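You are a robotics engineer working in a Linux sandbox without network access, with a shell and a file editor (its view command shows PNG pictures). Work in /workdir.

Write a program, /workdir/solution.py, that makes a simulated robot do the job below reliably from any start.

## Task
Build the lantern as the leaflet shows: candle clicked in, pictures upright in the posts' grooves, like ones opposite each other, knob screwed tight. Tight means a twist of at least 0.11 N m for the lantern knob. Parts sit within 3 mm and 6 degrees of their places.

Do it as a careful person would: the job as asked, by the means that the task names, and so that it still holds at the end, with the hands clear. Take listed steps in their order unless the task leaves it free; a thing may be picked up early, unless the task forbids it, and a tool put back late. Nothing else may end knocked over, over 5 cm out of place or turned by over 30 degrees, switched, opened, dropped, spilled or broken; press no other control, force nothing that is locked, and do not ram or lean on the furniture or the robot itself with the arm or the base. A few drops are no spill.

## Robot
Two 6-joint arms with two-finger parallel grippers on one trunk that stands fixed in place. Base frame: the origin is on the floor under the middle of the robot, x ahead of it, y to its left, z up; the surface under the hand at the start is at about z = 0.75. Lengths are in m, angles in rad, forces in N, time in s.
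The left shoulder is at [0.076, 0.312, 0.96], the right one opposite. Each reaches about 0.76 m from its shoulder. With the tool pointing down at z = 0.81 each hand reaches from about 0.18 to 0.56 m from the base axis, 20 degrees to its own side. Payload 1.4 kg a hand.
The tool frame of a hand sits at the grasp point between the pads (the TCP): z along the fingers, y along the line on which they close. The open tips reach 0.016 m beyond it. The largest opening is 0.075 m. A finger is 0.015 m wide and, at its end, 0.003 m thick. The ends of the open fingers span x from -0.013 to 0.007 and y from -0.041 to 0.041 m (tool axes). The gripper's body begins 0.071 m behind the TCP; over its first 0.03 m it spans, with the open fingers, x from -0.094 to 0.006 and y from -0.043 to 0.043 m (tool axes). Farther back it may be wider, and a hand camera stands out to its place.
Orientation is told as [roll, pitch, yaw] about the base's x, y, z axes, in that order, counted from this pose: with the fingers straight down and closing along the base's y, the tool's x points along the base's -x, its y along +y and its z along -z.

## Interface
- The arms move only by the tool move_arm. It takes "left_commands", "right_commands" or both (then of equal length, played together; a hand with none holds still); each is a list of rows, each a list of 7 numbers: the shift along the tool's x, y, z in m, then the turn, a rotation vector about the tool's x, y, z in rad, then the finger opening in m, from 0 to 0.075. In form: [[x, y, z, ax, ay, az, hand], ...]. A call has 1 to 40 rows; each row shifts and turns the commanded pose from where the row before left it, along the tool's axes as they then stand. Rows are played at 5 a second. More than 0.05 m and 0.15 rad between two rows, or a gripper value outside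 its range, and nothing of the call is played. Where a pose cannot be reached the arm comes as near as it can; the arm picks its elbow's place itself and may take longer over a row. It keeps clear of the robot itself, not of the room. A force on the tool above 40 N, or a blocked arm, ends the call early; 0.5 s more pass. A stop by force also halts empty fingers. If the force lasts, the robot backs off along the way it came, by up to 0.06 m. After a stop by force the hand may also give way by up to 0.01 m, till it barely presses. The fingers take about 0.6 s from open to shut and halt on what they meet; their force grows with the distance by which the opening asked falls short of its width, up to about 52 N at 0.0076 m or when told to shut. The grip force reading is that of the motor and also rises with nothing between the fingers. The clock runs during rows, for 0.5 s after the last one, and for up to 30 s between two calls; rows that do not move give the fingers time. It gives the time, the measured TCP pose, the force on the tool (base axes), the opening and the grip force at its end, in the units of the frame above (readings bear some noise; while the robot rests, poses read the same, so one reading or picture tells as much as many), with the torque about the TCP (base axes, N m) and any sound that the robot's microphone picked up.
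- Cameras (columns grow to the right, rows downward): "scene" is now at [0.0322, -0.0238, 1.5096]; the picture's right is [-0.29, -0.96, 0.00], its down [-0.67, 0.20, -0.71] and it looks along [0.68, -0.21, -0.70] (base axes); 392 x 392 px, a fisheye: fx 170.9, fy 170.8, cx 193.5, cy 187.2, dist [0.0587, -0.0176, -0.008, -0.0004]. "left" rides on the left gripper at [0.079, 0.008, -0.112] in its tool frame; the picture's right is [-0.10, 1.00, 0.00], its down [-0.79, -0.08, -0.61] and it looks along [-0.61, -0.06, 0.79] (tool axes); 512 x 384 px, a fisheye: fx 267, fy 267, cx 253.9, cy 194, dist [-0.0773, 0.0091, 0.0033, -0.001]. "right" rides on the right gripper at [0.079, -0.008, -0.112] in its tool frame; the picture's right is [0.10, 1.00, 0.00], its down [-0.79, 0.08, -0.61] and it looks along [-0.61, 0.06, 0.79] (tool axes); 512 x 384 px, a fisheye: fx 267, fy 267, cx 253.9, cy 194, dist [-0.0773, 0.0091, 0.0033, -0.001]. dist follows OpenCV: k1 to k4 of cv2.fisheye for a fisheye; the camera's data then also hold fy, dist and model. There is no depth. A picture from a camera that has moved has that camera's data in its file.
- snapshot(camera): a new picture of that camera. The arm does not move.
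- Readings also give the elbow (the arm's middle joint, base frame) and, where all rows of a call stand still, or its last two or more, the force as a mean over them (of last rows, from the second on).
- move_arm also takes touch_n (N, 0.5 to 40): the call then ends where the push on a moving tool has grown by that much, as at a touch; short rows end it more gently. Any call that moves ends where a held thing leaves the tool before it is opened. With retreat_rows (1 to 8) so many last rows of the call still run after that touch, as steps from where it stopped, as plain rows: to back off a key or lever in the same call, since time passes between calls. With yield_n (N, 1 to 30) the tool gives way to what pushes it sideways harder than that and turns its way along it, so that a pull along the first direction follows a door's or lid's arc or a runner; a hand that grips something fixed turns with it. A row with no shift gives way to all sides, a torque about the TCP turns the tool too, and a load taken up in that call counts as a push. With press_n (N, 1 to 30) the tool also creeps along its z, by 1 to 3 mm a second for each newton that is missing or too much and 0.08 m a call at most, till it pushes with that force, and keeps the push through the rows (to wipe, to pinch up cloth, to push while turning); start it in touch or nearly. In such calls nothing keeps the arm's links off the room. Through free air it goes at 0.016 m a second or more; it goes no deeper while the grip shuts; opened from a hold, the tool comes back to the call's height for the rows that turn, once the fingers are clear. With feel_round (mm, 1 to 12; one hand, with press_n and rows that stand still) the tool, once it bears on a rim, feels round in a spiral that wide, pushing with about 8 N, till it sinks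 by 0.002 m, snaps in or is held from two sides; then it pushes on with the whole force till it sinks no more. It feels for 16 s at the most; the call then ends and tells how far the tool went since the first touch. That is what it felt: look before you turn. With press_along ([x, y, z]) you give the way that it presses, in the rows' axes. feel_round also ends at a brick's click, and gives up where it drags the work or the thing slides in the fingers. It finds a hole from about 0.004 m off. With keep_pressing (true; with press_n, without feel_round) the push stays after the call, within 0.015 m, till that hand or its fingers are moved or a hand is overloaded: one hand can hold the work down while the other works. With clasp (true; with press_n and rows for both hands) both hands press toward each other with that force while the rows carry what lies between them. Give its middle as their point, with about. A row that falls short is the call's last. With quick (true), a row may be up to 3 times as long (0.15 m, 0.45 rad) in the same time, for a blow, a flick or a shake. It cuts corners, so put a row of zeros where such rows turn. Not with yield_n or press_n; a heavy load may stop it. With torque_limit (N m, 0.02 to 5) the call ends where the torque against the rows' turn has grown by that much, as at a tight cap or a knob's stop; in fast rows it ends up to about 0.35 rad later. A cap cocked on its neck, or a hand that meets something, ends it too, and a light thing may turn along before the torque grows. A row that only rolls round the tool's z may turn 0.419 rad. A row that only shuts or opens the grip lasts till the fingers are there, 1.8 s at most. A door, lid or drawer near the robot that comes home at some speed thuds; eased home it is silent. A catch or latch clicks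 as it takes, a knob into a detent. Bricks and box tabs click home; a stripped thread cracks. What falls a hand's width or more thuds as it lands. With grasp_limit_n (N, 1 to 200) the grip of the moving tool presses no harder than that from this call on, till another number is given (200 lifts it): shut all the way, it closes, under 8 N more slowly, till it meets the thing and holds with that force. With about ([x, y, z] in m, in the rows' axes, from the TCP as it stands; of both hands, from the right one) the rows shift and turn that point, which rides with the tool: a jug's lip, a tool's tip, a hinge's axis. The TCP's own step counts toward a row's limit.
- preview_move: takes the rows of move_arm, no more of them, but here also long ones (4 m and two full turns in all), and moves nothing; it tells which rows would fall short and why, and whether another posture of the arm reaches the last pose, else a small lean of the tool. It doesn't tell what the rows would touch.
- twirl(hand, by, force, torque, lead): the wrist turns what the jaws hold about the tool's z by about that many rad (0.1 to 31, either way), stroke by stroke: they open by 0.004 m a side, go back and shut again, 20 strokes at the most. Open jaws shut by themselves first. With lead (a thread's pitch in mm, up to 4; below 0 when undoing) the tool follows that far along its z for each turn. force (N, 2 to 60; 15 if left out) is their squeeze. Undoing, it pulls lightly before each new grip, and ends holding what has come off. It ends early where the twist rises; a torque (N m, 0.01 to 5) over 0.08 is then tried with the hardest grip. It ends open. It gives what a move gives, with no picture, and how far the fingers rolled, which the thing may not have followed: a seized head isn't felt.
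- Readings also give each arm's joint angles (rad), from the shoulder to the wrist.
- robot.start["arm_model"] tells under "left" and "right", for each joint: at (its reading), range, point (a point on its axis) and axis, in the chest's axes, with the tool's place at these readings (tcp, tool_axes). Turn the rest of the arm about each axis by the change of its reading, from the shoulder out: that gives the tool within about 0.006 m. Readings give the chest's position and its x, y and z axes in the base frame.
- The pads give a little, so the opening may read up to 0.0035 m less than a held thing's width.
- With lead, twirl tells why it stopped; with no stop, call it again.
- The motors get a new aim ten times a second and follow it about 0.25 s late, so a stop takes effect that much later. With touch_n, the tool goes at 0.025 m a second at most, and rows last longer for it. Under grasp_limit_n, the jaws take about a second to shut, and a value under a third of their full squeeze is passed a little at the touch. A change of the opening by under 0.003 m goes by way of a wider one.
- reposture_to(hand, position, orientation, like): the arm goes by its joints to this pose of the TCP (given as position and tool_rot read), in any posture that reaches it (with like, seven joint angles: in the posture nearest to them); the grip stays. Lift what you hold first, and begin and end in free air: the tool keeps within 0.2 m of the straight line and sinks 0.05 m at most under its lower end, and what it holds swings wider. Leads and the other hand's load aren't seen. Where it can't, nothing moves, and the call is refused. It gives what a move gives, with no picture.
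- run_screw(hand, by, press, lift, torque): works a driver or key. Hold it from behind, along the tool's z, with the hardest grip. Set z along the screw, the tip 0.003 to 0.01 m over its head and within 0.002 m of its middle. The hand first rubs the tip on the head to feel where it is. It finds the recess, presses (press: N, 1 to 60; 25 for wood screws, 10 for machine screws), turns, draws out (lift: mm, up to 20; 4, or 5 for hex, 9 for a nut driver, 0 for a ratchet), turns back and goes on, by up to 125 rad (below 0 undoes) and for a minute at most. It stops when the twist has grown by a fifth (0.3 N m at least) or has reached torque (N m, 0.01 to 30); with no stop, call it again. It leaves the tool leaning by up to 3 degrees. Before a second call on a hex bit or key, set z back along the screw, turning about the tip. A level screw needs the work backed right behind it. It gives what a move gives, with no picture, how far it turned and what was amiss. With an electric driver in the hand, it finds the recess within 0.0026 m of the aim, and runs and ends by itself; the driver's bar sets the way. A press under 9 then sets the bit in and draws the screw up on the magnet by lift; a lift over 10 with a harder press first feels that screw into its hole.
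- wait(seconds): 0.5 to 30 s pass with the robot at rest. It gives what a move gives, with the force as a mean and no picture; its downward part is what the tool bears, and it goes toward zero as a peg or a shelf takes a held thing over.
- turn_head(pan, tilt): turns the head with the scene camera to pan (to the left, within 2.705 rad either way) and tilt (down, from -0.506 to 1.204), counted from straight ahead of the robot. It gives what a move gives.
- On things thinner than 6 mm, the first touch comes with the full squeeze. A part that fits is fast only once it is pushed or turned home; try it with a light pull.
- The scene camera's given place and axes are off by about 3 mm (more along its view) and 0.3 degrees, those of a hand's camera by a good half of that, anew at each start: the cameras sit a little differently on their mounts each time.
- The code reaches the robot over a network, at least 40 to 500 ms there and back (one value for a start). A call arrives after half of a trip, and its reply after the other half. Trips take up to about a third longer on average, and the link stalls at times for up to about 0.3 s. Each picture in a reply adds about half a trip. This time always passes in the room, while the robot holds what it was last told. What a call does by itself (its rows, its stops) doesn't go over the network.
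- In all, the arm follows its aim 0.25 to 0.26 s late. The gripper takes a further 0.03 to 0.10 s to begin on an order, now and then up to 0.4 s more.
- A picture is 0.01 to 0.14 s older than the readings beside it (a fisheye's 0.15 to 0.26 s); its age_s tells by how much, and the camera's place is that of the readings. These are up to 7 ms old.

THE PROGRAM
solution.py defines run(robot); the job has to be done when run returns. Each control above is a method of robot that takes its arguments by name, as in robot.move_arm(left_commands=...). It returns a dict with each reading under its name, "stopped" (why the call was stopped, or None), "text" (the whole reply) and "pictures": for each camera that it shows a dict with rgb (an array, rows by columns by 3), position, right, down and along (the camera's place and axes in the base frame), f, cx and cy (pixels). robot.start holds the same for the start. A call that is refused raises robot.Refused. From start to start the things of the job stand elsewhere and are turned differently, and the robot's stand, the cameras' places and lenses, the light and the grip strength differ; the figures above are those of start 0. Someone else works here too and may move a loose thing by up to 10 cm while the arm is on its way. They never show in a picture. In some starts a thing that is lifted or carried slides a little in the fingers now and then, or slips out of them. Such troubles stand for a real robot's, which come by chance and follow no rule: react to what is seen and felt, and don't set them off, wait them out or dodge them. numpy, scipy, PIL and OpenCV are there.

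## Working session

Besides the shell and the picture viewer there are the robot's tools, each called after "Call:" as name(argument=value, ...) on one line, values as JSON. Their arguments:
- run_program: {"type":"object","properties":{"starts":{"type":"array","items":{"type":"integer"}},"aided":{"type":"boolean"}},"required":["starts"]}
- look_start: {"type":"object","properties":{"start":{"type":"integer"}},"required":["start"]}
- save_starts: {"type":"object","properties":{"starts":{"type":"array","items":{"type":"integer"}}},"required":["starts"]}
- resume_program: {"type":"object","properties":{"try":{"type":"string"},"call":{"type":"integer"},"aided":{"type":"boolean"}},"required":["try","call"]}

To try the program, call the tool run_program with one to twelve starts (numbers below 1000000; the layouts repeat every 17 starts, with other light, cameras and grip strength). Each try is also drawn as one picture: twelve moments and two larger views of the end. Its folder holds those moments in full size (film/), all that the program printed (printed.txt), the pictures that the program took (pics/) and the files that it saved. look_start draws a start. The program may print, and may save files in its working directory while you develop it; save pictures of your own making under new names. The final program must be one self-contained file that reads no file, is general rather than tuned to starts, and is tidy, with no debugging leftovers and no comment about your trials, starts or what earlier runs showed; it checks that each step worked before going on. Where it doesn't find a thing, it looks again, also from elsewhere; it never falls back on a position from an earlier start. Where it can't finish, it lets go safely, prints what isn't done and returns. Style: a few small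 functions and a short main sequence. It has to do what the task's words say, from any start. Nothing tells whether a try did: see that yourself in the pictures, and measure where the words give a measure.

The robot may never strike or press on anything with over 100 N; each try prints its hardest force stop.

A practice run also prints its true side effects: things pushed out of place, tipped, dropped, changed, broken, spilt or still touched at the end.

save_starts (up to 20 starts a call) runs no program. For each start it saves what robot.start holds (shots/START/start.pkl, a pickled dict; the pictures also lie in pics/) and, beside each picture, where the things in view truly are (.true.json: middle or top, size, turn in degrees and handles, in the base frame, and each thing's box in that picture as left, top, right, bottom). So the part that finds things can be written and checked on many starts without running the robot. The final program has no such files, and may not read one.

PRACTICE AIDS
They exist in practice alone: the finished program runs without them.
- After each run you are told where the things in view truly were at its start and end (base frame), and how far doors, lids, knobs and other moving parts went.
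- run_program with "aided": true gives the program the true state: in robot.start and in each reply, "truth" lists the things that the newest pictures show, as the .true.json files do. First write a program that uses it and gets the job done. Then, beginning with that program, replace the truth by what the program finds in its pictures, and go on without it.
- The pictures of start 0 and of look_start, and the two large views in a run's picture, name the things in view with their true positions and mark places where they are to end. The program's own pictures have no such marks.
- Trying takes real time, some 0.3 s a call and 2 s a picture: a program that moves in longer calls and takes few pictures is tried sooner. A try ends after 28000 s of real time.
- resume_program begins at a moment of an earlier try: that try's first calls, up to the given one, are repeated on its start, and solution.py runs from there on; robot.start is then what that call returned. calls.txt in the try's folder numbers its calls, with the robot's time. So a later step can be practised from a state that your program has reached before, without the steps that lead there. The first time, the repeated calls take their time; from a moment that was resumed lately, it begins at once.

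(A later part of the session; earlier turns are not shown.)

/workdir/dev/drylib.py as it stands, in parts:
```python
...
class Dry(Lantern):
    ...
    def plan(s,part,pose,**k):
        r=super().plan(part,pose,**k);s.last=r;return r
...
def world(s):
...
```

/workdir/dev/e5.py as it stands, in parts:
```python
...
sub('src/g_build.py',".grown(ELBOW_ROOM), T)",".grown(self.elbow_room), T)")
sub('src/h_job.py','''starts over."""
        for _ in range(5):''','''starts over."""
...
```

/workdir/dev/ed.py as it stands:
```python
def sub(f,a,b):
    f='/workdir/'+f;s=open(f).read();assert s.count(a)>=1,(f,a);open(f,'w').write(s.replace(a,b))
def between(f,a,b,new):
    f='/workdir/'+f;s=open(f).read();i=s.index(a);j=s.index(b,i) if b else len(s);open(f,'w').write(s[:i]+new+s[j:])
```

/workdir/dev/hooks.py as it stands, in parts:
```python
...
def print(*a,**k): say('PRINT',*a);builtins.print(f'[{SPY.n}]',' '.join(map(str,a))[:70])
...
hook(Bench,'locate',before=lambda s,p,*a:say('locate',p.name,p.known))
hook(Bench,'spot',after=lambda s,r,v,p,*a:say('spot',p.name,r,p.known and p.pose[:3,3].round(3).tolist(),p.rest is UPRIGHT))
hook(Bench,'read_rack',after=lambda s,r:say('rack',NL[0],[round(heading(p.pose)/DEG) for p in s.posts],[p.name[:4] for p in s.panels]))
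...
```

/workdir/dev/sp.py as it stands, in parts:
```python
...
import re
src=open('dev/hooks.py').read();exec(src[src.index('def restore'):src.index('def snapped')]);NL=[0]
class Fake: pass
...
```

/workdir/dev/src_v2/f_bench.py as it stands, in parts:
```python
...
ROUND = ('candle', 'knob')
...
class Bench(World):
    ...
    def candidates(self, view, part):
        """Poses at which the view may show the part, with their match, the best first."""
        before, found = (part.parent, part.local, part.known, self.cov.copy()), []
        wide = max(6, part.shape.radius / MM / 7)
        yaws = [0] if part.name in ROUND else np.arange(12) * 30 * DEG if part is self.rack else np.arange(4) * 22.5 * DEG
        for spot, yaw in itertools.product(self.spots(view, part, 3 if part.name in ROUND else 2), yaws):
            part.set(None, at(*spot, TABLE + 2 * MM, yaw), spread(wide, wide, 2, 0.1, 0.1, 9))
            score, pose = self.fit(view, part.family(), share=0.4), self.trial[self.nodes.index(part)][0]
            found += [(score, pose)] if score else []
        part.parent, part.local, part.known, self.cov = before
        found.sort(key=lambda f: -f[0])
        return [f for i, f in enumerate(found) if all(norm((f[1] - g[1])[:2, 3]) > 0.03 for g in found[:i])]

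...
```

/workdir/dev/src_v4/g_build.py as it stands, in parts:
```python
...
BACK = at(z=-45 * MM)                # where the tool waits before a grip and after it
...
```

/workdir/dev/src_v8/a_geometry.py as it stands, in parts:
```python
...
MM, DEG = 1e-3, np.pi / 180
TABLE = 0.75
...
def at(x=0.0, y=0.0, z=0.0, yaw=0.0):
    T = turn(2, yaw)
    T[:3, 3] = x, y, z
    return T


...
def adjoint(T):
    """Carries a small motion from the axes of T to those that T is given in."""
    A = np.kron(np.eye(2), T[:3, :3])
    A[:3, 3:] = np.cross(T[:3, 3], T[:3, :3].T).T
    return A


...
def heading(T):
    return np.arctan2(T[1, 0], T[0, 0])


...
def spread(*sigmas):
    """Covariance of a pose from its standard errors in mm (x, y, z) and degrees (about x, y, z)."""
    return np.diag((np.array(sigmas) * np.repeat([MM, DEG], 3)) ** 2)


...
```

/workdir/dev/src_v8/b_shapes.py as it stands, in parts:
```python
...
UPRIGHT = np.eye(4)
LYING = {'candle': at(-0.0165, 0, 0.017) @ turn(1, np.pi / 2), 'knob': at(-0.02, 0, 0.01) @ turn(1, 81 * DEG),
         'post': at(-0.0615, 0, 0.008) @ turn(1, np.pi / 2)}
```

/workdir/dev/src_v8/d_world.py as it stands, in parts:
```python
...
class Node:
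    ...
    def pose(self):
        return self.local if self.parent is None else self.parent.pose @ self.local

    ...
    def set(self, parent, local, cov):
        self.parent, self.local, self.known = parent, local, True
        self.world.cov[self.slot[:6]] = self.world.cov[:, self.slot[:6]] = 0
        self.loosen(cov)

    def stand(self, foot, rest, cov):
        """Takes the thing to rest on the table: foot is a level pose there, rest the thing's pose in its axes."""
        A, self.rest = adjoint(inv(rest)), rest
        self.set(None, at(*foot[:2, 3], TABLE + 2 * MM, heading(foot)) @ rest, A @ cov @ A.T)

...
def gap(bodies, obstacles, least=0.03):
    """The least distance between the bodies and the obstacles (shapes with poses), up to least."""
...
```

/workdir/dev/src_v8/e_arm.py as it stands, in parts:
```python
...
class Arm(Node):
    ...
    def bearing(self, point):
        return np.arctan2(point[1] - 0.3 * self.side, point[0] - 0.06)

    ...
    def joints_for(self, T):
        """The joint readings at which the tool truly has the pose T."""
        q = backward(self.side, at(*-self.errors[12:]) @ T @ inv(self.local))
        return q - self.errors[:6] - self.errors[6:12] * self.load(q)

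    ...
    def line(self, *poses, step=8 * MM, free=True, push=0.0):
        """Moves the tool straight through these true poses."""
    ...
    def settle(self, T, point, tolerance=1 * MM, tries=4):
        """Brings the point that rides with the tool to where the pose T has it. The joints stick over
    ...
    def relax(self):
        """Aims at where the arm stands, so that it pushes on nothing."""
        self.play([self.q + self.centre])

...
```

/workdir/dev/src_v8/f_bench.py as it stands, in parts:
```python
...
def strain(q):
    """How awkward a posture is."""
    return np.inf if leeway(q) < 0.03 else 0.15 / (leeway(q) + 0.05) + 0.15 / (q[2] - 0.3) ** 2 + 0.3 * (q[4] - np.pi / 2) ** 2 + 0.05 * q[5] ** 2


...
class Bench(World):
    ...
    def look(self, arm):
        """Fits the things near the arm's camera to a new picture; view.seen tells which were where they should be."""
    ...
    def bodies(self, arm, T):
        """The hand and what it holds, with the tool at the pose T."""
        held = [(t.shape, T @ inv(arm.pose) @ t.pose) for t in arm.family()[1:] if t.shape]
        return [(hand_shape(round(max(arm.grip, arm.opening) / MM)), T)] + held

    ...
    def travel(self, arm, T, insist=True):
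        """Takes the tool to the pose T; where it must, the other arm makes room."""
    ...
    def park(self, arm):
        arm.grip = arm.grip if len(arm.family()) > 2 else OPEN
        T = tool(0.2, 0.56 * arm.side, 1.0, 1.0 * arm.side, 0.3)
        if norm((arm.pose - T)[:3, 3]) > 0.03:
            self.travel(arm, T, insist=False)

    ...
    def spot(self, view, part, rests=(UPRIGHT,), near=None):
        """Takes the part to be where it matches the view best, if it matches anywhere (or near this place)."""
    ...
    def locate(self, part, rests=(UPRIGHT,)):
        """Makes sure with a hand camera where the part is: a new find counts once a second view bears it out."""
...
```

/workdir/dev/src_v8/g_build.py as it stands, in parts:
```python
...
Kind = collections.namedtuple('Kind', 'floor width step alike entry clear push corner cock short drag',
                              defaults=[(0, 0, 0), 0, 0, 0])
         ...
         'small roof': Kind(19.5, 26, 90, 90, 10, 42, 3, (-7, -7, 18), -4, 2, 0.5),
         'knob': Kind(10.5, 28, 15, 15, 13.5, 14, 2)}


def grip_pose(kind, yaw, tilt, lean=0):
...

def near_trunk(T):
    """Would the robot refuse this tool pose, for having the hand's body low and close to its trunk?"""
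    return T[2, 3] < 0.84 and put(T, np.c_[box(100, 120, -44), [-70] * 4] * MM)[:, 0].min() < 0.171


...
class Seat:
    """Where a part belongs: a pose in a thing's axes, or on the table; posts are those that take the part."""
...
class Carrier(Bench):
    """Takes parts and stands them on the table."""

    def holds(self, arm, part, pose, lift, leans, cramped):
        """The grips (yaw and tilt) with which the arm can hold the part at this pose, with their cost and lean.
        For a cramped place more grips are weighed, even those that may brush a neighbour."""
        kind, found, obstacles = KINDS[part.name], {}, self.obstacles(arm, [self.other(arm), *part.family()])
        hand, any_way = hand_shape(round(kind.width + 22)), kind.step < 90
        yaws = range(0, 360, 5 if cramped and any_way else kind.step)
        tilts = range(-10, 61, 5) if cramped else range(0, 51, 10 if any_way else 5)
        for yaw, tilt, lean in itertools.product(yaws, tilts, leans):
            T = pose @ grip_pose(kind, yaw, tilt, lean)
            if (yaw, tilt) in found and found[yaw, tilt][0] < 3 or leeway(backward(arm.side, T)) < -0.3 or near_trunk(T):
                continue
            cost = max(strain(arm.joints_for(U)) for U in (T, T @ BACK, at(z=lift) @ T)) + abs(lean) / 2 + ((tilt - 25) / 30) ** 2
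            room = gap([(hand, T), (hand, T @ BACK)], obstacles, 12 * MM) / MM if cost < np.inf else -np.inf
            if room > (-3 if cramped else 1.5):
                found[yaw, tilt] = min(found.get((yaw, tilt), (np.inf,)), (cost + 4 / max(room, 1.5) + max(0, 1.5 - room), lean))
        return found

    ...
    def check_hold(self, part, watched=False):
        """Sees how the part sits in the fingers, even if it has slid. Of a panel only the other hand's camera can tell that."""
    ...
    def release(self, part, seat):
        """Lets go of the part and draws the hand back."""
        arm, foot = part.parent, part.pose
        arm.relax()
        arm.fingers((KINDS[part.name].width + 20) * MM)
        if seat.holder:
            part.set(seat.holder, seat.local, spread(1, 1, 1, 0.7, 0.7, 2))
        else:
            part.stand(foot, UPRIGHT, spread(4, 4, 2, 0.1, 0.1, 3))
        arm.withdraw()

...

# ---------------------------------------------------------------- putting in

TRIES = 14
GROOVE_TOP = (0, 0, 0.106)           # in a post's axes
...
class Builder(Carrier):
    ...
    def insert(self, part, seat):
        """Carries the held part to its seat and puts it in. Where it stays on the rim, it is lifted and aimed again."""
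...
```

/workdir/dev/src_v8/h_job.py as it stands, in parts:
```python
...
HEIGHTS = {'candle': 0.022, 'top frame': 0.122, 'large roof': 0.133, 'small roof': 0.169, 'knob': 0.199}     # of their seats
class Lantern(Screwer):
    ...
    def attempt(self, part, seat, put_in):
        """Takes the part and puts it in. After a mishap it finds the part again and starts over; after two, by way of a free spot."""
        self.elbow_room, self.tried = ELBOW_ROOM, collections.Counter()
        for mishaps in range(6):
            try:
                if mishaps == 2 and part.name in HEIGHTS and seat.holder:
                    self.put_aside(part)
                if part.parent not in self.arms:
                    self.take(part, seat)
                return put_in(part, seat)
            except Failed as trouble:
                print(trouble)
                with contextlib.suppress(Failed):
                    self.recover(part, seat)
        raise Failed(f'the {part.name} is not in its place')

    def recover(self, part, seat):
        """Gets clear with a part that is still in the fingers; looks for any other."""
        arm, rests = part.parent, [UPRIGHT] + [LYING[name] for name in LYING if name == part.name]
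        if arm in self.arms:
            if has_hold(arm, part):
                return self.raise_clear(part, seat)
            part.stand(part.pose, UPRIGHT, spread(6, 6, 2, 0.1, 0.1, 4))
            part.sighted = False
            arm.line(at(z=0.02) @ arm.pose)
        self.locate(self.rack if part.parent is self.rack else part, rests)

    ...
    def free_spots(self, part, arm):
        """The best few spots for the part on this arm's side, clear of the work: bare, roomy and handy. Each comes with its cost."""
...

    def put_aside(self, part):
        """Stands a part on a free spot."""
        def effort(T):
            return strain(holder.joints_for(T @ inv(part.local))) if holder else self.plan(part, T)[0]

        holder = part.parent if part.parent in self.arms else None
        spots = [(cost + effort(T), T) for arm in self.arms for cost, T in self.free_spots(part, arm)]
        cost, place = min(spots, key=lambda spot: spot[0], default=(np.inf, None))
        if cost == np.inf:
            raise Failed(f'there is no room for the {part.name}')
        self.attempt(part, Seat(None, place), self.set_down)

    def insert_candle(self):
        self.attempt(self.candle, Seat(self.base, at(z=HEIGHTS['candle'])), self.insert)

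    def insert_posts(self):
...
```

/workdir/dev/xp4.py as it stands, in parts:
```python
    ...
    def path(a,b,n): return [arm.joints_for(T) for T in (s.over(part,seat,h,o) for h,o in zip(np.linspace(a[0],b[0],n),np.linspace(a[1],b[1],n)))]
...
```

```bash
cd /workdir; d=runs/035_start110/pics; python3 dev/mont.py dev/a.png 4 0.62 $d/638_right.png $d/643_right.png $d/653_right.png $d/658_scene.png $d/661_right.png $d/664_right.png $d/667_right.png $d/679_right.png; cat src/d_world.py; cat dev/core.py; nproc
```

```text
# ---------------------------------------------------------------- the filter

class Node:
    """A thing with a pose in its parent's axes. Its entries in the filter are small changes of that pose."""
    size = 6

    def __init__(self, world, name, parent=None):
        self.world, self.name, self.parent = world, name, parent
        self.local, self.rest = np.eye(4), UPRIGHT
        self.shape, self.errors = SHAPES.get(name), np.zeros(self.size - 6)
        self.known = self.sighted = False
        self.slot = np.arange(self.size) + len(world.cov)
        world.cov = np.pad(world.cov, (0, self.size))
        world.nodes.append(self)

    @property
    def pose(self):
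        return self.local if self.parent is None else self.parent.pose @ self.local

    def rates(self):
        """How the pose moves, in the base frame, with each entry of the filter."""
        J = np.zeros((6, len(self.world.cov))) if self.parent is None else self.parent.rates()
        J[:, self.slot[:6]] += adjoint(self.pose)
        return J

    def set(self, parent, local, cov):
        self.parent, self.local, self.known = parent, local, True
        self.world.cov[self.slot[:6]] = self.world.cov[:, self.slot[:6]] = 0
        self.loosen(cov)

    def stand(self, foot, rest, cov):
        """Takes the thing to rest on the table: foot is a level pose there, rest the thing's pose in its axes."""
        A, self.rest = adjoint(inv(rest)), rest
        self.set(None, at(*foot[:2, 3], TABLE + 2 * MM, heading(foot)) @ rest, A @ cov @ A.T)

    @property
    def foot(self):
        return self.pose @ inv(self.rest)

    def loosen(self, cov):
        self.world.cov[np.ix_(self.slot[:6], self.slot[:6])] += cov

    def family(self):
        return [self] + [m for n in self.world.nodes if n.parent is self and n.known for m in n.family()]


class World:
    def __init__(self):
        self.nodes, self.cov, self.trial, self.sounds, self.edge = [], np.zeros((0, 0)), [], [], 0.0

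    def things(self):
        return [n for n in self.nodes if n.shape and n.known and (n.parent is None or n.parent.known)]

    def state(self):
        return [(n.local, n.errors) for n in self.nodes]

    def move_to(self, state, change):
        for n, (local, errors) in zip(self.nodes, state):
            n.local, n.errors = local @ twist(change[n.slot[:6]]), errors + change[n.slot[6:]]

    def edges(self, view, node):
        """The node's edge points that show in the view, and how their pixels move with the filter's entries."""
        shape, camera = node.shape, view.camera
        T = inv(camera.pose) @ node.pose
        sight = inv(T)[:3, 3] - shape.points
        front1, front2 = (sight * shape.face1).sum(1) > 0, (sight * shape.face2).sum(1) > 0
        shows = (shape.kind == SHARP) & ((front1 != front2) | (front1 & shape.crease))
        i = np.flatnonzero(shows & usable(view.picture, project(view.picture, put(T, shape.points))))
        i = i[~hidden(camera.pose, put(node.pose, shape.points[i]), self.things())]
        points = shape.points[i]
        uv = project(view.picture, put(T, points))
        slopes = np.stack([project(view.picture, put(T, points + 1e-5 * e)) - uv for e in np.eye(3)], -1) / 1e-5
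        normal = unit(np.einsum('nij,nj->ni', slopes, shape.along[i]))[:, ::-1] * [1, -1]
        outward = np.einsum('ni,nij,nj->n', normal, slopes, shape.face1[i] + shape.face2[i])
        rates = np.concatenate([slopes, np.cross(points[:, None], slopes)], -1)
        return dict(uv=uv, normal=normal * np.where(outward < 0, -1, 1)[:, None], share=np.full(len(i), 1 / max(1, shows.sum())),
                    colour=shape.colour[i], outline=(front1 != front2)[i], height=points[:, 2],
                    rates=rates @ adjoint(inv(node.pose)) @ (node.rates() - camera.rates()))

    def tone(self, view, node):
        """From 0 to 1: do those faces of the node that show have their colours?"""
        shape, skin, T = node.shape, node.shape.skin(view.camera.parent), inv(view.camera.pose) @ node.pose
        front = (unit(inv(T)[:3, 3] - shape.points) * shape.face1).sum(1) > 0.2
        i = np.flatnonzero(skin & front & usable(view.picture, project(view.picture, put(T, shape.points))))
        i = i[~hidden(view.camera.pose, put(node.pose, shape.points[i]), self.things())]
        uv, colours = project(view.picture, put(T, shape.points[i])), shape.colour[i]
        if not node.sighted and set(colours) != set(shape.colour[skin]):
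            return 0.0
        tones = [lookup(view.likeness[c], uv[colours == c]).mean() for c in np.unique(colours)]
        return np.sqrt(min(0.2, (max if node.sighted else min)(tones, default=1)) / 0.2)

    def fit(self, view, nodes, needed=np.inf, share=0.15):
        """Fits the nodes to the view and tells how well they match, or None if less than share of them
        shows. A match of at least needed goes into the filter."""
        def all_edges():
            parts = [self.edges(view, node) for node in nodes]
            return {key: np.concatenate([p[key] for p in parts]) for key in parts[0]}

        state, edges = self.state(), all_edges()
        self.trial = state
        if edges['share'].sum() < share * len(nodes):
            return None
        change, score = view.search(edges, self.cov), 0
        for reach in (3, 2, 2, None):
            self.move_to(state, change)
            edges = all_edges()
            if edges['share'].sum() < share * len(nodes):
                break
            if reach is None:
                tones = [1 if n.parent and n.parent.name in SIDE else self.tone(view, n) for n in nodes]
                score = view.match(edges, edges['uv'][None], 1).mean() * np.mean(tones)
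                if nodes[0].name in ROUND and not nodes[0].sighted and view.camera.parent:
                    score *= min(1, np.mean(np.abs(view.offsets(edges, 3)[0]) < 0.8) / 0.65)
                break
            offsets, plain = view.offsets(edges, reach)
            weights = plain ** 2 / (1 + (4 * offsets / reach) ** 2)
            weights *= 4 / (1 + weights.sum() / 40)
            A = np.einsum('ni,nij->nj', edges['normal'], edges['rates'])
            cov = self.cov @ inv(np.eye(len(self.cov)) + (A.T * weights) @ A @ self.cov)
            change = cov @ (A.T * weights) @ (offsets + A @ change)
        self.trial = self.state()
        if score >= needed:
            self.cov = (cov + cov.T) / 2
        else:
            self.move_to(state, 0 * change)
        return score

    def follow(self, view, node, cov):
        """Allows for a move of about cov, if the node matches the view clearly better after one."""
        before, still = self.cov.copy(), self.fit(view, [node])
        if still is not None:
            node.loosen(cov)
            needed = max(still + 0.07, SEEN[node.name])
            if (self.fit(view, [node], needed) or 0) < needed:
                self.cov = before

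    def spots(self, view, node, rest, count):
        """Places on the table where the view shows patches of the node's colours, in their sizes."""
        others = [t for t in self.things() if t not in node.family() and t.name != 'rack']
        skin, merit = node.shape.skin(view.camera.parent) & (node.shape.colour != hues('wax')), 1
        for colour in np.unique(node.shape.colour[skin]):
            points = put(rest, node.shape.points[node.shape.colour == colour])
            grid = table_grid(TABLE + 2 * MM + np.median(put(rest, node.shape.points[skin & (node.shape.colour == colour)])[:, 2]))
            uv = project(view.picture, put(inv(view.camera.pose), grid))
            taken = hidden(view.camera.pose, grid.reshape(-1, 3), others, 5 * MM).reshape(uv.shape[:2])
            likeness = lookup(view.likeness[colour], uv) * (usable(view.picture, uv) & ~taken & (grid[..., 0] > self.edge))
            radius = np.ptp(points[:, 0]) / 2 / (5 * MM)
            span = np.arange(-int(1.5 * radius + 6), int(1.5 * radius + 6) + 1)
            out = np.hypot(span[:, None], span)
            patch, ring = out < radius, np.abs(out - max(5, 1.5 * radius + 2)) < 1.5
            around = cv2.dilate(likeness, np.uint8(ring)) if radius < 4 else cv2.filter2D(likeness, -1, ring / ring.sum())
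            merit = merit * (cv2.filter2D(likeness, -1, patch / patch.sum()) + 0.01) * (1 - around)
        peaks = merit == ndimage.maximum_filter(merit, 9)
        return grid[peaks][np.argsort(-merit[peaks])[:count], :2]


def gap(bodies, obstacles, least=0.03):
    """The least distance between the bodies and the obstacles (shapes with poses), up to least."""
    for (shape, T), (other, U) in itertools.product(bodies, obstacles):
        V = inv(U) @ T
        if other.distance(put(V, shape.middle[None]))[0] < shape.radius + least:
            least = min(least, other.distance(put(V, shape.points[::3])).min(), shape.distance(put(inv(V), other.points[::3])).min())
    return least


def hidden(camera, points, things, margin=-0.2 * MM):
    """Which points the things hide from a camera at this pose."""
    lost, eye = np.zeros(len(points), bool), camera[:3, 3]
    rays, ranges = unit(points - eye), norm(points - eye, axis=1)
    for thing in things:
        shape = SHAPES['pedestal'] if thing.name == 'robot' else thing.shape
        T, radius = thing.pose, shape.radius + margin
        middle = put(T, shape.middle) - eye
        depth = rays @ middle
        near = ~lost & (middle @ middle - depth ** 2 < radius ** 2) & (depth - radius < ranges)
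        if near.any():
            T = inv(T)
            lost[near] = shape.hides(put(T, eye), put(T, points[near]), 1.8 * MM if thing.name in SIDE else margin)
    return lost
import os;os.environ['OMP_NUM_THREADS']=os.environ['OPENBLAS_NUM_THREADS']='1'
import cv2;cv2.setNumThreads(1)
import pickle,glob,time,sys
for _f in sorted(glob.glob('/workdir/src/[a-z]_*.py')): exec(compile(open(_f).read(),_f,'exec'))
exec(compile(open('/workdir/dev/draw.py').read(),'draw.py','exec'))
2
```

View /workdir/dev/a.png

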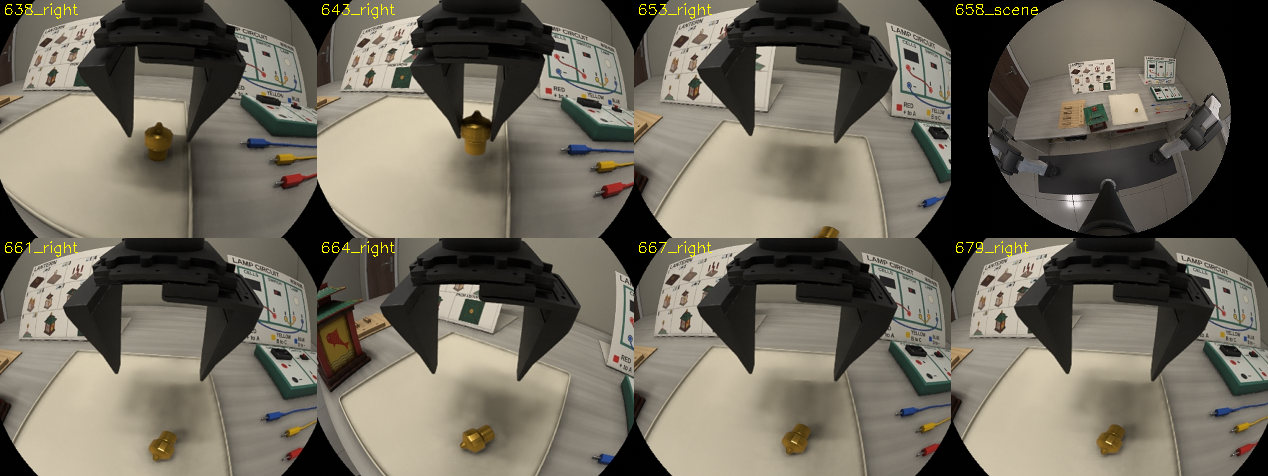

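```bash
cd /workdir; grep -v "look \|pressed" runs/029_start56/log.txt | sed -n '/252 491s/,$p' | cut -c1-150 | head -40
cat > dev/l1.py <<'E'
from drylib import *
b=world(8)
print('rack',b.rack.pose[:2,3],'base',b.base.pose[:2,3],'edge',b.edge)
for p in (b.frame,b.large,b.small): p.known=False
b.base.set(None,at(0.41,0.02,TABLE),spread(0,0,0,0,0,0))
for part,seat,spots in ((b.knob,0.199,[(0.47,-0.32),(0.35,-0.2),(0.6,-0.2)]),(b.candle,0.022,[(0.47,-0.32),(0.55,0.0)])):
  for xy in spots:
    t=time.time();out=[]
    for yaw in range(0,360,45):
        part.stand(at(*xy,0,yaw*DEG),LYING[part.name],spread(0,0,0,0,0,0))
        c=b.plan(part,b.base.pose@at(z=seat));out.append(f'{yaw}:{c[0]:.0f}{c[1].name[0] if c[1] else ""}{c[2] and c[2][1]}')
    print(part.name,xy,*out,f'{time.time()-t:.0f}s',flush=True)
  part.known=False
E
cd dev; cd ..; PYTHONPATH=$PYTHONPATH:dev timeout 500 python3 dev/l1.py
```

```text
[252 491s]    STOP move_arm stopped in row 10 (left hand): the held thing left the tool; the commanded pose is now the measured one stopped in row 10 
[253 492s] PRINT the left arm was stopped: stopped in row 10 (left hand): the held thing left the tool; the commanded pose is now the measured one
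[254 493s] locate post True
[259 510s] spot post True [0.364, -0.021, 0.752] True
[262 516s] spot post True [0.319, 0.034, 0.76] False
[267 537s] TAKE post [0.319, 0.027, 0.763]
[267 537s] PRINT no grip takes the post to its place
[267 537s] locate post True
[270 541s] TAKE post [0.319, 0.027, 0.763]
[270 541s] PRINT no grip takes the post to its place
[270 541s] locate post True
[273 544s] TAKE post [0.319, 0.027, 0.764]
[273 544s] PRINT no grip takes the post to its place
[273 544s] locate post True
[276 547s] TAKE post [0.319, 0.027, 0.764]
[276 547s] PRINT no grip takes the post to its place
[276 547s] locate post True
[279 550s] Traceback (most recent call last):
  File "solution.py", line 1690, in dev_run
    for step in steps: say('STEP',step);pickle.dump(state(B),open(f'ck_{step}.pkl','wb'));getattr(B,step)()
                                                                                          ~~~~~~~~~~~~~~~^^
  File "solution.py", line 1536, in insert_posts
    self.attempt(self.posts[k], Seat(self.base, POST_PLACES[k]), self.insert)
    ~~~~~~~~~~~~^^^^^^^^^^^^^^^^^^^^^^^^^^^^^^^^^^^^^^^^^^^^^^^^^^^^^^^^^^^^^
  File "solution.py", line 1629, in g
    r=f(s,*a,**k)
  File "solution.py", line 1474, in attempt
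    raise Failed(f'the {part.name} is not in its place')
<run_path>.Failed: the post is not in its place

[279 550s] PRINT end, real 740 cpu 65
rack [0.5387 0.2244] base [ 0.445 -0.001] edge 0.3287329796683043
knob (0.47, -0.32) 0:infNone 45:16r60 90:2r40 135:infNone 180:infNone 225:16r40 270:2r40 315:16r60 10s
knob (0.35, -0.2) 0:14r55 45:4r50 90:2r40 135:2r40 180:6l50 225:infNone 270:2r40 315:3r40 4s
knob (0.6, -0.2) 0:infNone 45:infNone 90:22r60 135:4r40 180:infNone 225:infNone 270:14r45 315:infNone 9s
candle (0.47, -0.32) 0:infNone 45:21r60 90:3r50 135:19l0 180:infNone 225:17r50 270:3r50 315:infNone 13s
candle (0.55, 0.0) 0:infNone 45:infNone 90:infNone 135:16r60 180:infNone 225:16l60 270:4r50 315:infNone 14s
```

```bash
cd /workdir; sed -n 270,365p src/g_build.py; cat src/a_geometry.py | sed -n 1,130p
```

```text
            arm.line(low, step=3 * MM, free=False)
            arm.press(origin, (low, [0, 0, -1.5]), rows=3)
            if self.sunk(part, seat):
                return True

    def drag(self, part, seat, attempt):
        """Sets the part on the rim askew, drags it to the walls and stands it up; if it doesn't sink, stirs it."""
        arm, kind, side = part.parent, KINDS[part.name], self.sides(part, seat)[int(attempt % 3 == 2)]
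        self.align(part, lambda: scatter(attempt) @ askew(part, seat, side, kind.clear - kind.entry + 3))
        corner, low = put(part.local, np.r_[side, 1] * kind.corner * MM), seat.over(part, kind.entry - 4)
        down, pull = np.array([0, 0, -2.0]), seat.pose[:3, :2] @ (side * kind.drag)
        rise = (put(arm.pose, corner) - put(askew(part, seat, side, 0), corner))[2]
        arm.line(at(z=-rise - 4.5 * MM) @ arm.pose, step=3 * MM, free=False)
        arm.press(corner, (askew(part, seat, side, -3, 0), down + pull), (low, down + 0.7 * pull), (low, down + pull / 2))
        if not self.sunk(part, seat) and norm(seat.miss(part)[:2]) < 5:
            arm.press(corner, *[(seat.pose @ turn(2, 2.5 * DEG * np.sin(1.6 * a)) @ inv(seat.pose) @ low,
                                 down + pull / 3 + 0.07 * a * np.array([np.cos(a), np.sin(a), 0])) for a in np.arange(0, 13, 0.8)], rows=2)
        return self.sunk(part, seat)

    def latch(self, part, seat, attempt):
        """Works a panel's edges into the two grooves, and sees that both posts go along with it."""
        arm, end = part.parent, self.ends(part, seat)[int(attempt % 3 == 2)]
        self.align(part, lambda: swung(part, seat, end, *LATCH_STOPS[0], PANEL.entry + 10), 2 * MM)
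        stops = [swung(part, seat, end, *stop) for stop in LATCH_STOPS]
        arm.line(stops[0])
        arm.line(*stops[1:], step=2 * MM, free=False)
        return self.at_grooves(part, seat)

    @contextlib.contextmanager
    def leaning(self, posts, degrees):
        """Meanwhile, the posts may be found to lean by about so much in their holes."""
        places = [post.local for post in posts]
        for post in posts:
            post.loosen(spread(0.2, 0.2, 0.1, degrees, degrees, 2))
        try:
            yield
        finally:
            for post, place in zip(posts, places):
                post.set(self.base, place, spread(0.4, 0.4, 0.3, 0.7, 0.7, 2))

    def at_grooves(self, part, seat):
        """Do both edges of the held panel stand at the grooves of their posts?"""
        with self.leaning(seat.posts, 2):
            self.observe(part)
            along, across, _ = np.abs([put(inv(part.pose) @ post.pose, GROOVE_TOP) / MM for post in seat.posts]).T
        return along.max() < PITCH + 5.5 and across.max() < 3 and along.sum() + across.max() < 2 * PITCH + 4

    def splay(self, seat, arm):
        """By how many mm the panel that this arm has put in forces its posts apart, as it does if an edge rides beside its groove."""
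        with self.leaning(seat.posts, 3):
            for camera in (self.other(arm).camera, arm.camera):
                view = self.snapshot(camera)
                for thing in (self.base, *seat.posts):
                    self.fit(view, [thing], SEEN[thing.name])
            one, two = (put(post.local, GROOVE_TOP) / MM for post in seat.posts)
        return norm(one - two) - 2 * PITCH

    def clicked(self):
        return self.sounds[-1:] == ['snap']

    def push_home(self, part, seat, attempt):
        """Pushes the started part down, and tells whether it has come home: the candle by its click, a panel by its depth and its posts, others by sight."""
        arm, kind, home = part.parent, KINDS[part.name], seat.over(part, 0)
        arm.line(home, step=5 * MM, free=False)
        arm.press(part.local[:3, 3], (home, [0, 0, -kind.push * (1 + 0.2 * min(attempt, 2))]), (home, [0, 0, -1]), rows=4)
        arm.relax()
        if part is self.candle:
            return self.clicked() or attempt >= 2       # a candle that does not click is let go and gripped anew
        if kind is PANEL:
            return self.sunk(part, seat) and seat.miss(part)[2] < 3.4 and self.splay(seat, arm) < SPLAY
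        self.observe(part)
        return self.sunk(part, seat) and seat.miss(part)[2] < 4

    def check_seated(self, part, seat):
        """Sees that the part has stayed in its seat; in doubt, from one more side."""
        self.base.loosen(spread(2, 2, 0, 0, 0, 1.5))
        views, slack = [self.look(arm) for arm in self.arms], 4.5 if part in self.panels else 2.7
        if part is self.candle and not self.clicked():
            raise Failed('the candle has not clicked in')
        for arm in (*self.arms, None):
            if part is self.candle or any(view.seen.get(part) for view in views) and norm(seat.miss(part)) < slack:
                return
            if arm:
                self.park(self.other(arm))
                views = [self.face(arm, put(seat.pose, part.shape.middle), 30 * DEG)]
        raise Failed(f'the {part.name} does not sit in its place')

    def insert(self, part, seat):
        """Carries the held part to its seat and puts it in. Where it stays on the rim, it is lifted and aimed again."""
        arm, kind = part.parent, KINDS[part.name]
        start = self.latch if kind is PANEL else self.drag if kind.drag else self.tap
        self.watch(part, seat)
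        self.travel(arm, seat.over(part, kind.clear + 12))
        for attempt in range(TRIES):
            if attempt % 4 == 3:
                self.watch(part, seat, 0.6 * (-1) ** (attempt // 4))
"""Builds the lantern kit with two arms.

Every part has a block model. The models are fitted to the pictures, and one Kalman filter keeps
the poses of the parts together with the errors of the arms and cameras. Grips and paths are
planned on these models, and every step is checked by a new look.
"""
import collections
import contextlib
import copy
import functools
import itertools
import re

import cv2
import numpy as np
from numpy.linalg import inv, norm
from scipy import ndimage
from scipy.spatial import ConvexHull
from scipy.spatial.transform import Rotation

MM, DEG = 1e-3, np.pi / 180
TABLE = 0.75
OPEN = 0.075
SIDE = {'left': 1, 'right': -1}
RNG = np.random.default_rng(0)


class Failed(Exception):
    """A step did not work."""


# ---------------------------------------------------------------- poses

def turn(axis, angle):
    """Rotation about x, y or z (0, 1, 2) as a 4 x 4 pose."""
    T, i, j = np.eye(4), (axis + 1) % 3, (axis + 2) % 3
    T[i, i] = T[j, j] = np.cos(angle)
    T[j, i], T[i, j] = np.sin(angle), -np.sin(angle)
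    return T


def at(x=0.0, y=0.0, z=0.0, yaw=0.0):
    T = turn(2, yaw)
    T[:3, 3] = x, y, z
    return T


def twist(v):
    """The pose with shift v[:3] and rotation vector v[3:]."""
    T = at(*v[:3])
    T[:3, :3] = cv2.Rodrigues(np.array(v[3:], float))[0]
    return T


def untwist(T):
    return np.r_[T[:3, 3], Rotation.from_matrix(T[:3, :3]).as_rotvec()]


def adjoint(T):
    """Carries a small motion from the axes of T to those that T is given in."""
    A = np.kron(np.eye(2), T[:3, :3])
    A[:3, 3:] = np.cross(T[:3, 3], T[:3, :3].T).T
    return A


def put(T, points):
    return np.asarray(points) @ T[:3, :3].T + T[:3, 3]


def unit(v):
    return v / np.maximum(norm(v, axis=-1, keepdims=True), 1e-12)


def heading(T):
    return np.arctan2(T[1, 0], T[0, 0])


def wrap(angle, period=2 * np.pi):
    return (angle + period / 2) % period - period / 2


def spread(*sigmas):
    """Covariance of a pose from its standard errors in mm (x, y, z) and degrees (about x, y, z)."""
    return np.diag((np.array(sigmas) * np.repeat([MM, DEG], 3)) ** 2)


# ---------------------------------------------------------------- kinematics

DOWN = np.diag([-1.0, 1, -1, 1])
JOINT_LOW = np.array([-2.58, -1.535, 0.45, -1.535, 0.035, -2.059])
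JOINT_HIGH = np.array([3.02, 2.059, 3.054, 1.535, 3.106, 2.059])


def forward(side, q):
    """Tool pose at the joint angles q, with a point on each joint's axis and its direction."""
    links = [(2, -side * q[0], (0.06, 0.3 * side, 0.96), -side), (1, q[1], (0.02, 0, 0), 1),
             (1, q[2] - np.pi / 2, (0, 0, 0.264), 1), (1, q[3] - np.pi / 2, (0.245, 0, 0.06), 1),
             (0, side * (q[4] - np.pi / 2), (0, 0, -0.074), side), (2, side * q[5], (0, 0, 0), side)]
    T, points, axes = np.eye(4), [], []
    for axis, angle, offset, sense in links:
        T = T @ at(*offset) @ turn(axis, angle)
        points.append(T[:3, 3])
        axes.append(sense * T[:3, axis])
    return T @ DOWN @ at(0.044, 0, 0.1663), np.array(points), np.array(axes)


def backward(side, T):
    """Joint angles for a tool pose; out of reach, the elbow comes out nearly straight."""
    wrist = put(T, [-0.044, 0, -0.1663]) - [0.06, 0.3 * side, 0.96]
    azimuth = np.arctan2(wrist[1], wrist[0])
    Q = turn(2, -azimuth) @ T
    pitch, out = np.arctan2(Q[0, 2], -Q[2, 2]), np.arcsin(np.clip(Q[1, 2], -1, 1))
    u, v = norm(wrist[:2]) - 0.02 - 0.074 * np.sin(pitch), wrist[2] + 0.074 * np.cos(pitch)
    upper, fore = 0.264, np.hypot(0.245, 0.06)
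    bend = np.arccos(np.clip((u * u + v * v - upper ** 2 - fore ** 2) / (2 * upper * fore), -1, 0.99))
    shoulder = np.arctan2(u, v) - np.arctan2(fore * np.sin(bend), upper + fore * np.cos(bend))
    elbow = bend + np.arctan2(0.06, 0.245)
    roll = heading(turn(0, -out) @ turn(1, pitch) @ Q @ DOWN)
    return np.array([-side * azimuth, shoulder, elbow, np.pi - pitch - shoulder - elbow,
                     np.pi / 2 + side * out, side * roll])


def leeway(q):
    """How far the joints are from their ends, the elbow from being nearly straight."""
    return min((q - JOINT_LOW).min(), (JOINT_HIGH - q).min())


def tool(x, y, z, yaw, tilt):
    """Tool pose whose fingers point down, and forward by tilt in the direction yaw."""
    return at(x, y, z, yaw) @ turn(1, -tilt) @ DOWN
```

```bash
cd /workdir; grep -n "\.foot\|\.rest\b" src/*.py | cut -c1-170; cat dev/ed.py
cat > dev/e6.py <<'E'
import sys;sys.path.insert(0,'dev');from ed import *
g,h='src/g_build.py','src/h_job.py'
sub(g,'''def near_trunk(T):''','''def lies(T):
    """Is a part at this pose on its side?"""
    return T[2, 2] < 0.5


def near_trunk(T):''')
sub(g,'''        For a cramped place more grips are weighed, even those that may brush a neighbour."""''',
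'''        For a cramped place more grips are weighed, even those that may brush a neighbour; a lying part may be gripped across."""''')
sub(g,'''        for yaw, tilt, lean in itertools.product(yaws, tilts, leans):
''','''        for yaw, tilt, lean in itertools.product(yaws, [*tilts, *ACROSS * lies(pose)], leans):
''')
sub(g,'''            cost = max(strain(arm.joints_for(U)) for U in (T, T @ BACK, at(z=lift) @ T)) + abs(lean) / 2 + ((tilt - 25) / 30) ** 2
''','''            cost = max(strain(arm.joints_for(U)) for U in (T, T @ BACK, at(z=lift) @ T)) + abs(lean) / 2 + (tilt not in ACROSS) * ((tilt - 25) / 30) ** 2
''')
sub(g,'''         'knob': Kind(10.5, 28, 15, 15, 13.5, 14, 2)}
''','''         'knob': Kind(10.5, 28, 15, 15, 13.5, 14, 2)}
ACROSS = [-120, -105, -90, -75, 75, 90, 105, 120]      # tilts at which a lying part is gripped from above (degrees)
''')
sub(g,'''        arm, foot = part.parent, part.pose
        arm.relax()''','''        arm, pose = part.parent, part.pose
        arm.relax()''')
sub(g,'''            part.stand(foot, UPRIGHT, spread(4, 4, 2, 0.1, 0.1, 3))
''','''            rest = LYING[part.name] if lies(seat.pose) else UPRIGHT
            part.stand(at(*pose[:3, 3], heading(seat.pose @ inv(rest))) @ at(*-rest[:3, 3]) if lies(rest) else pose, rest, spread(4, 4, 2, 0.1, 0.1, 3))
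''')
E
sed -n '/def release/,/self.locate(part)/p' src/g_build.py
```

```text
src/d_world.py:11:        self.local, self.rest = np.eye(4), UPRIGHT
src/d_world.py:35:        A, self.rest = adjoint(inv(rest)), rest
src/d_world.py:40:        return self.pose @ inv(self.rest)
src/f_bench.py:78:        before, found = (part.parent, part.local, part.rest, part.known, self.cov.copy()), []
src/f_bench.py:88:        part.parent, part.local, part.rest, part.known, self.cov = before
def sub(f,a,b):
    f='/workdir/'+f;s=open(f).read();assert s.count(a)>=1,(f,a);open(f,'w').write(s.replace(a,b))
def between(f,a,b,new):
    f='/workdir/'+f;s=open(f).read();i=s.index(a);j=s.index(b,i) if b else len(s);open(f,'w').write(s[:i]+new+s[j:])
    def release(self, part, seat):
        """Lets go of the part and draws the hand back."""
        arm, foot = part.parent, part.pose
        arm.relax()
        arm.fingers((KINDS[part.name].width + 20) * MM)
        if seat.holder:
            part.set(seat.holder, seat.local, spread(1, 1, 1, 0.7, 0.7, 2))
        else:
            part.stand(foot, UPRIGHT, spread(4, 4, 2, 0.1, 0.1, 3))
        arm.withdraw()

    def set_down(self, part, seat):
        """Stands the held part on the table."""
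        arm = part.parent
        self.travel(arm, seat.over(part, 15))
        with contextlib.suppress(Failed):
            self.check_hold(part)
        arm.settle(seat.over(part, 8), part.local[:3, 3], 1.5 * MM, 2)
        arm.line(seat.over(part, -8), free=False)
        self.release(part, seat)
        if not self.look(arm).seen.get(part):
            self.locate(part)
```

```bash
cd /workdir; python3 - <<'E'
import sys;sys.path.insert(0,'dev');from ed import *
g,h,d,f='src/g_build.py','src/h_job.py','src/d_world.py','src/f_bench.py'
sub(g,'''def near_trunk(T):''','''def lies(T):
    """Is a part at this pose on its side?"""
    return bool(T[2, 2] < 0.5)


def rests(part):
    """The ways in which the part may have come to rest."""
    return [UPRIGHT] + [LYING[name] for name in LYING if name == part.name]


def near_trunk(T):''')
sub(g,'''        For a cramped place more grips are weighed, even those that may brush a neighbour."""''',
'''        For a cramped place more grips are weighed, even those that may brush a neighbour; a lying part may be gripped across."""''')
sub(g,'''        for yaw, tilt, lean in itertools.product(yaws, tilts, leans):
''','''        for yaw, tilt, lean in itertools.product(yaws, [*tilts, *ACROSS * lies(pose)], leans):
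''')
sub(g,'''            cost = max(strain(arm.joints_for(U)) for U in (T, T @ BACK, at(z=lift) @ T)) + abs(lean) / 2 + ((tilt - 25) / 30) ** 2
''','''            slant = (abs(tilt) - 90 if tilt in ACROSS else tilt - 25) / 30
            cost = max(strain(arm.joints_for(U)) for U in (T, T @ BACK, at(z=lift) @ T)) + abs(lean) / 2 + slant ** 2
''')
sub(g,'''         'knob': Kind(10.5, 28, 15, 15, 13.5, 14, 2)}
''','''         'knob': Kind(10.5, 28, 15, 15, 13.5, 14, 2)}
ACROSS = [-120, -105, -90, -75, 75, 90, 105, 120]      # tilts at which a lying part is gripped from above (degrees)
''')
sub(g,'''        arm, foot = part.parent, part.pose
        arm.relax()''','''        arm, pose = part.parent, part.pose
        arm.relax()''')
sub(g,'''            part.stand(foot, UPRIGHT, spread(4, 4, 2, 0.1, 0.1, 3))
''','''            rest = rests(part)[lies(seat.pose)]
            part.stand(pose @ inv(rest), rest, spread(4, 4, 2, 0.1, 0.1, 3))
''')
between(g,'''        """Stands the held part on the table."""''','''

# ---------------------------------------------------------------- putting in''','''        """Stands or lays the held part on the table."""
        def over(height):
            return at(z=height * MM) @ seat.over(part, 0)

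        arm = part.parent
        self.travel(arm, over(15))
        with contextlib.suppress(Failed):
            self.check_hold(part)
        arm.settle(over(8), part.local[:3, 3], 1.5 * MM, 2)
        arm.line(over(-8), free=False)
        self.release(part, seat)
        if not self.look(arm).seen.get(part):
            self.locate(part, rests(part))
''')
sub(g,'"""Takes parts and stands them on the table."""','"""Takes parts and puts them on the table."""')
sub(d,"self.local, self.rest = np.eye(4), UPRIGHT","self.local = np.eye(4)")
sub(d,"A, self.rest = adjoint(inv(rest)), rest","A = adjoint(inv(rest))")
sub(d,'''    @property
    def foot(self):
        return self.pose @ inv(self.rest)

''','')
sub(f,"part.local, part.rest, part.known","part.local, part.known")
sub('dev/hooks.py',"p.rest is UPRIGHT))","p.pose[:3,2].round(2)))")
sub(h,'''        """Takes the part and puts it in. After a mishap it finds the part again and starts over; after two, by way of a free spot."""''',
'''        """Takes the part and puts it in. After a mishap it finds the part again and starts over;
        after two, or if the part has fallen so that it is hard to take, by way of a free spot."""''')
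sub(h,'''                if mishaps == 2 and part.name in HEIGHTS and seat.holder:
''','''                if part.name in HEIGHTS and seat.holder and (mishaps == 2 or lies(part.pose) and self.plan(part, seat.pose)[0] > 5):
''')
sub(h,'''        arm, rests = part.parent, [UPRIGHT] + [LYING[name] for name in LYING if name == part.name]
''','''        arm = part.parent
''')
sub(h,"else part, rests)","else part, rests(part))")
between(h,'''    def put_aside(self, part):''','''        cost, place = min(''','''    def put_aside(self, part):
        """Stands a part on a free spot. One that lies so that no grip stands it up is laid crosswise to the arm, which suits such grips."""
        def effort(T):
            if not holder:
                return self.plan(part, T)[0]
            hand = self.bodies(holder, T @ inv(part.local))[0]
            return strain(holder.joints_for(hand[1])) + 20 * (gap([hand], [(self.body.shape, self.body.pose)]) < 0)

        holder, spots = part.parent if part.parent in self.arms else None, []
        for arm in self.arms:
            for cost, T in self.free_spots(part, arm):
                crosswise = [at(*T[:3, 3], arm.bearing(T[:3, 3]) + angle * DEG) @ LYING[part.name]
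                             for angle in (90, -90) if part.name in ROUND and lies(part.pose)]
                spots += [(cost + effort(U) + 4 * lies(U), U) for U in (T, *crosswise)]
''')
E
cat > dev/l1.py <<'E'
from drylib import *
b=world(8);Z=spread(0,0,0,0,0,0)
for p in (b.frame,b.large,b.small): p.known=False
b.base.set(None,at(0.41,0.02,TABLE),Z)
for part,h,spots in ((b.knob,0.199,[(0.47,-0.32),(0.6,-0.2)]),(b.candle,0.022,[(0.55,0.0)]))[int(sys.argv[1]):][:1]:
  (b.candle if part is b.knob else b.knob).known=False
  for xy in spots:
    for yaw in range(0,360,60):
        t=time.time()
        for a in b.arms: b.park(a)
        part.stand(at(*xy,0,yaw*DEG),LYING[part.name],Z)
        print(part.name,xy,yaw,end=':')
        try: b.attempt(part,Seat(b.base,at(z=h)),lambda p,s:(b.travel(p.parent,s.over(p,20)),b.release(p,s)))
        except Failed as e: print('FAILED',e,end='')
        print(f' [{time.time()-t:.0f}s]',flush=True)
E
export PYTHONPATH=$PYTHONPATH:dev; (timeout 400 python3 dev/l1.py 0 > dev/o0.txt 2>&1 &  timeout 400 python3 dev/l1.py 1 > dev/o1.txt 2>&1; wait); cut -c1-200 dev/o0.txt dev/o1.txt
```

```text
knob (0.47, -0.32) 0: knob:r2.7 t90 0>100>[0.45, -0.26] knob:r2.3 t40 100>45 [48s]
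knob (0.47, -0.32) 60: knob:r2.8 t90 60>100>[0.45, -0.26] knob:r2.3 t40 100>45 [65s]
knob (0.47, -0.32) 120: knob:r2.6 t40 120>45 [1s]
knob (0.47, -0.32) 180: knob:r2.9 t75 0>-80>[0.45, -0.26] knob:r2.3 t40 100>45 [57s]
knob (0.47, -0.32) 240: knob:r2.4 t40 -120>45 [1s]
knob (0.47, -0.32) 300: knob:r2.8 t90 -60>100>[0.45, -0.26] knob:r2.3 t40 100>45 [43s]
knob (0.6, -0.2) 0: knob:r15.6 t105 0>107>[0.45, -0.2] knob:r2.4 t40 107>45 [57s]
knob (0.6, -0.2) 60: knob:r16.1 t105 60>107>[0.45, -0.2] knob:r2.4 t40 107>45 [80s]
knob (0.6, -0.2) 120: knob:r3.0 t40 120>45 [1s]
candle (0.55, 0.0) 0: candl:r6.3 t120 0>107>[0.45, -0.2] candl:r3.7 t50 107>45 [53s]
candle (0.55, 0.0) 60: candl:l4.9 t90 60>120>[0.43, 0.5] candl:l3.3 t50 120>-30 [67s]
candle (0.55, 0.0) 120: candl:r5.0 t90 -60>-80>[0.45, -0.25] candl:r3.1 t50 100>45 [67s]
candle (0.55, 0.0) 180: candl:r5.9 t75 -4>-80>[0.45, -0.25] candl:r3.1 t50 100>45 [84s]
candle (0.55, 0.0) 240: candl:l4.9 t90 60>-60>[0.43, 0.5] candl:l3.3 t50 120>-30 [89s]
```

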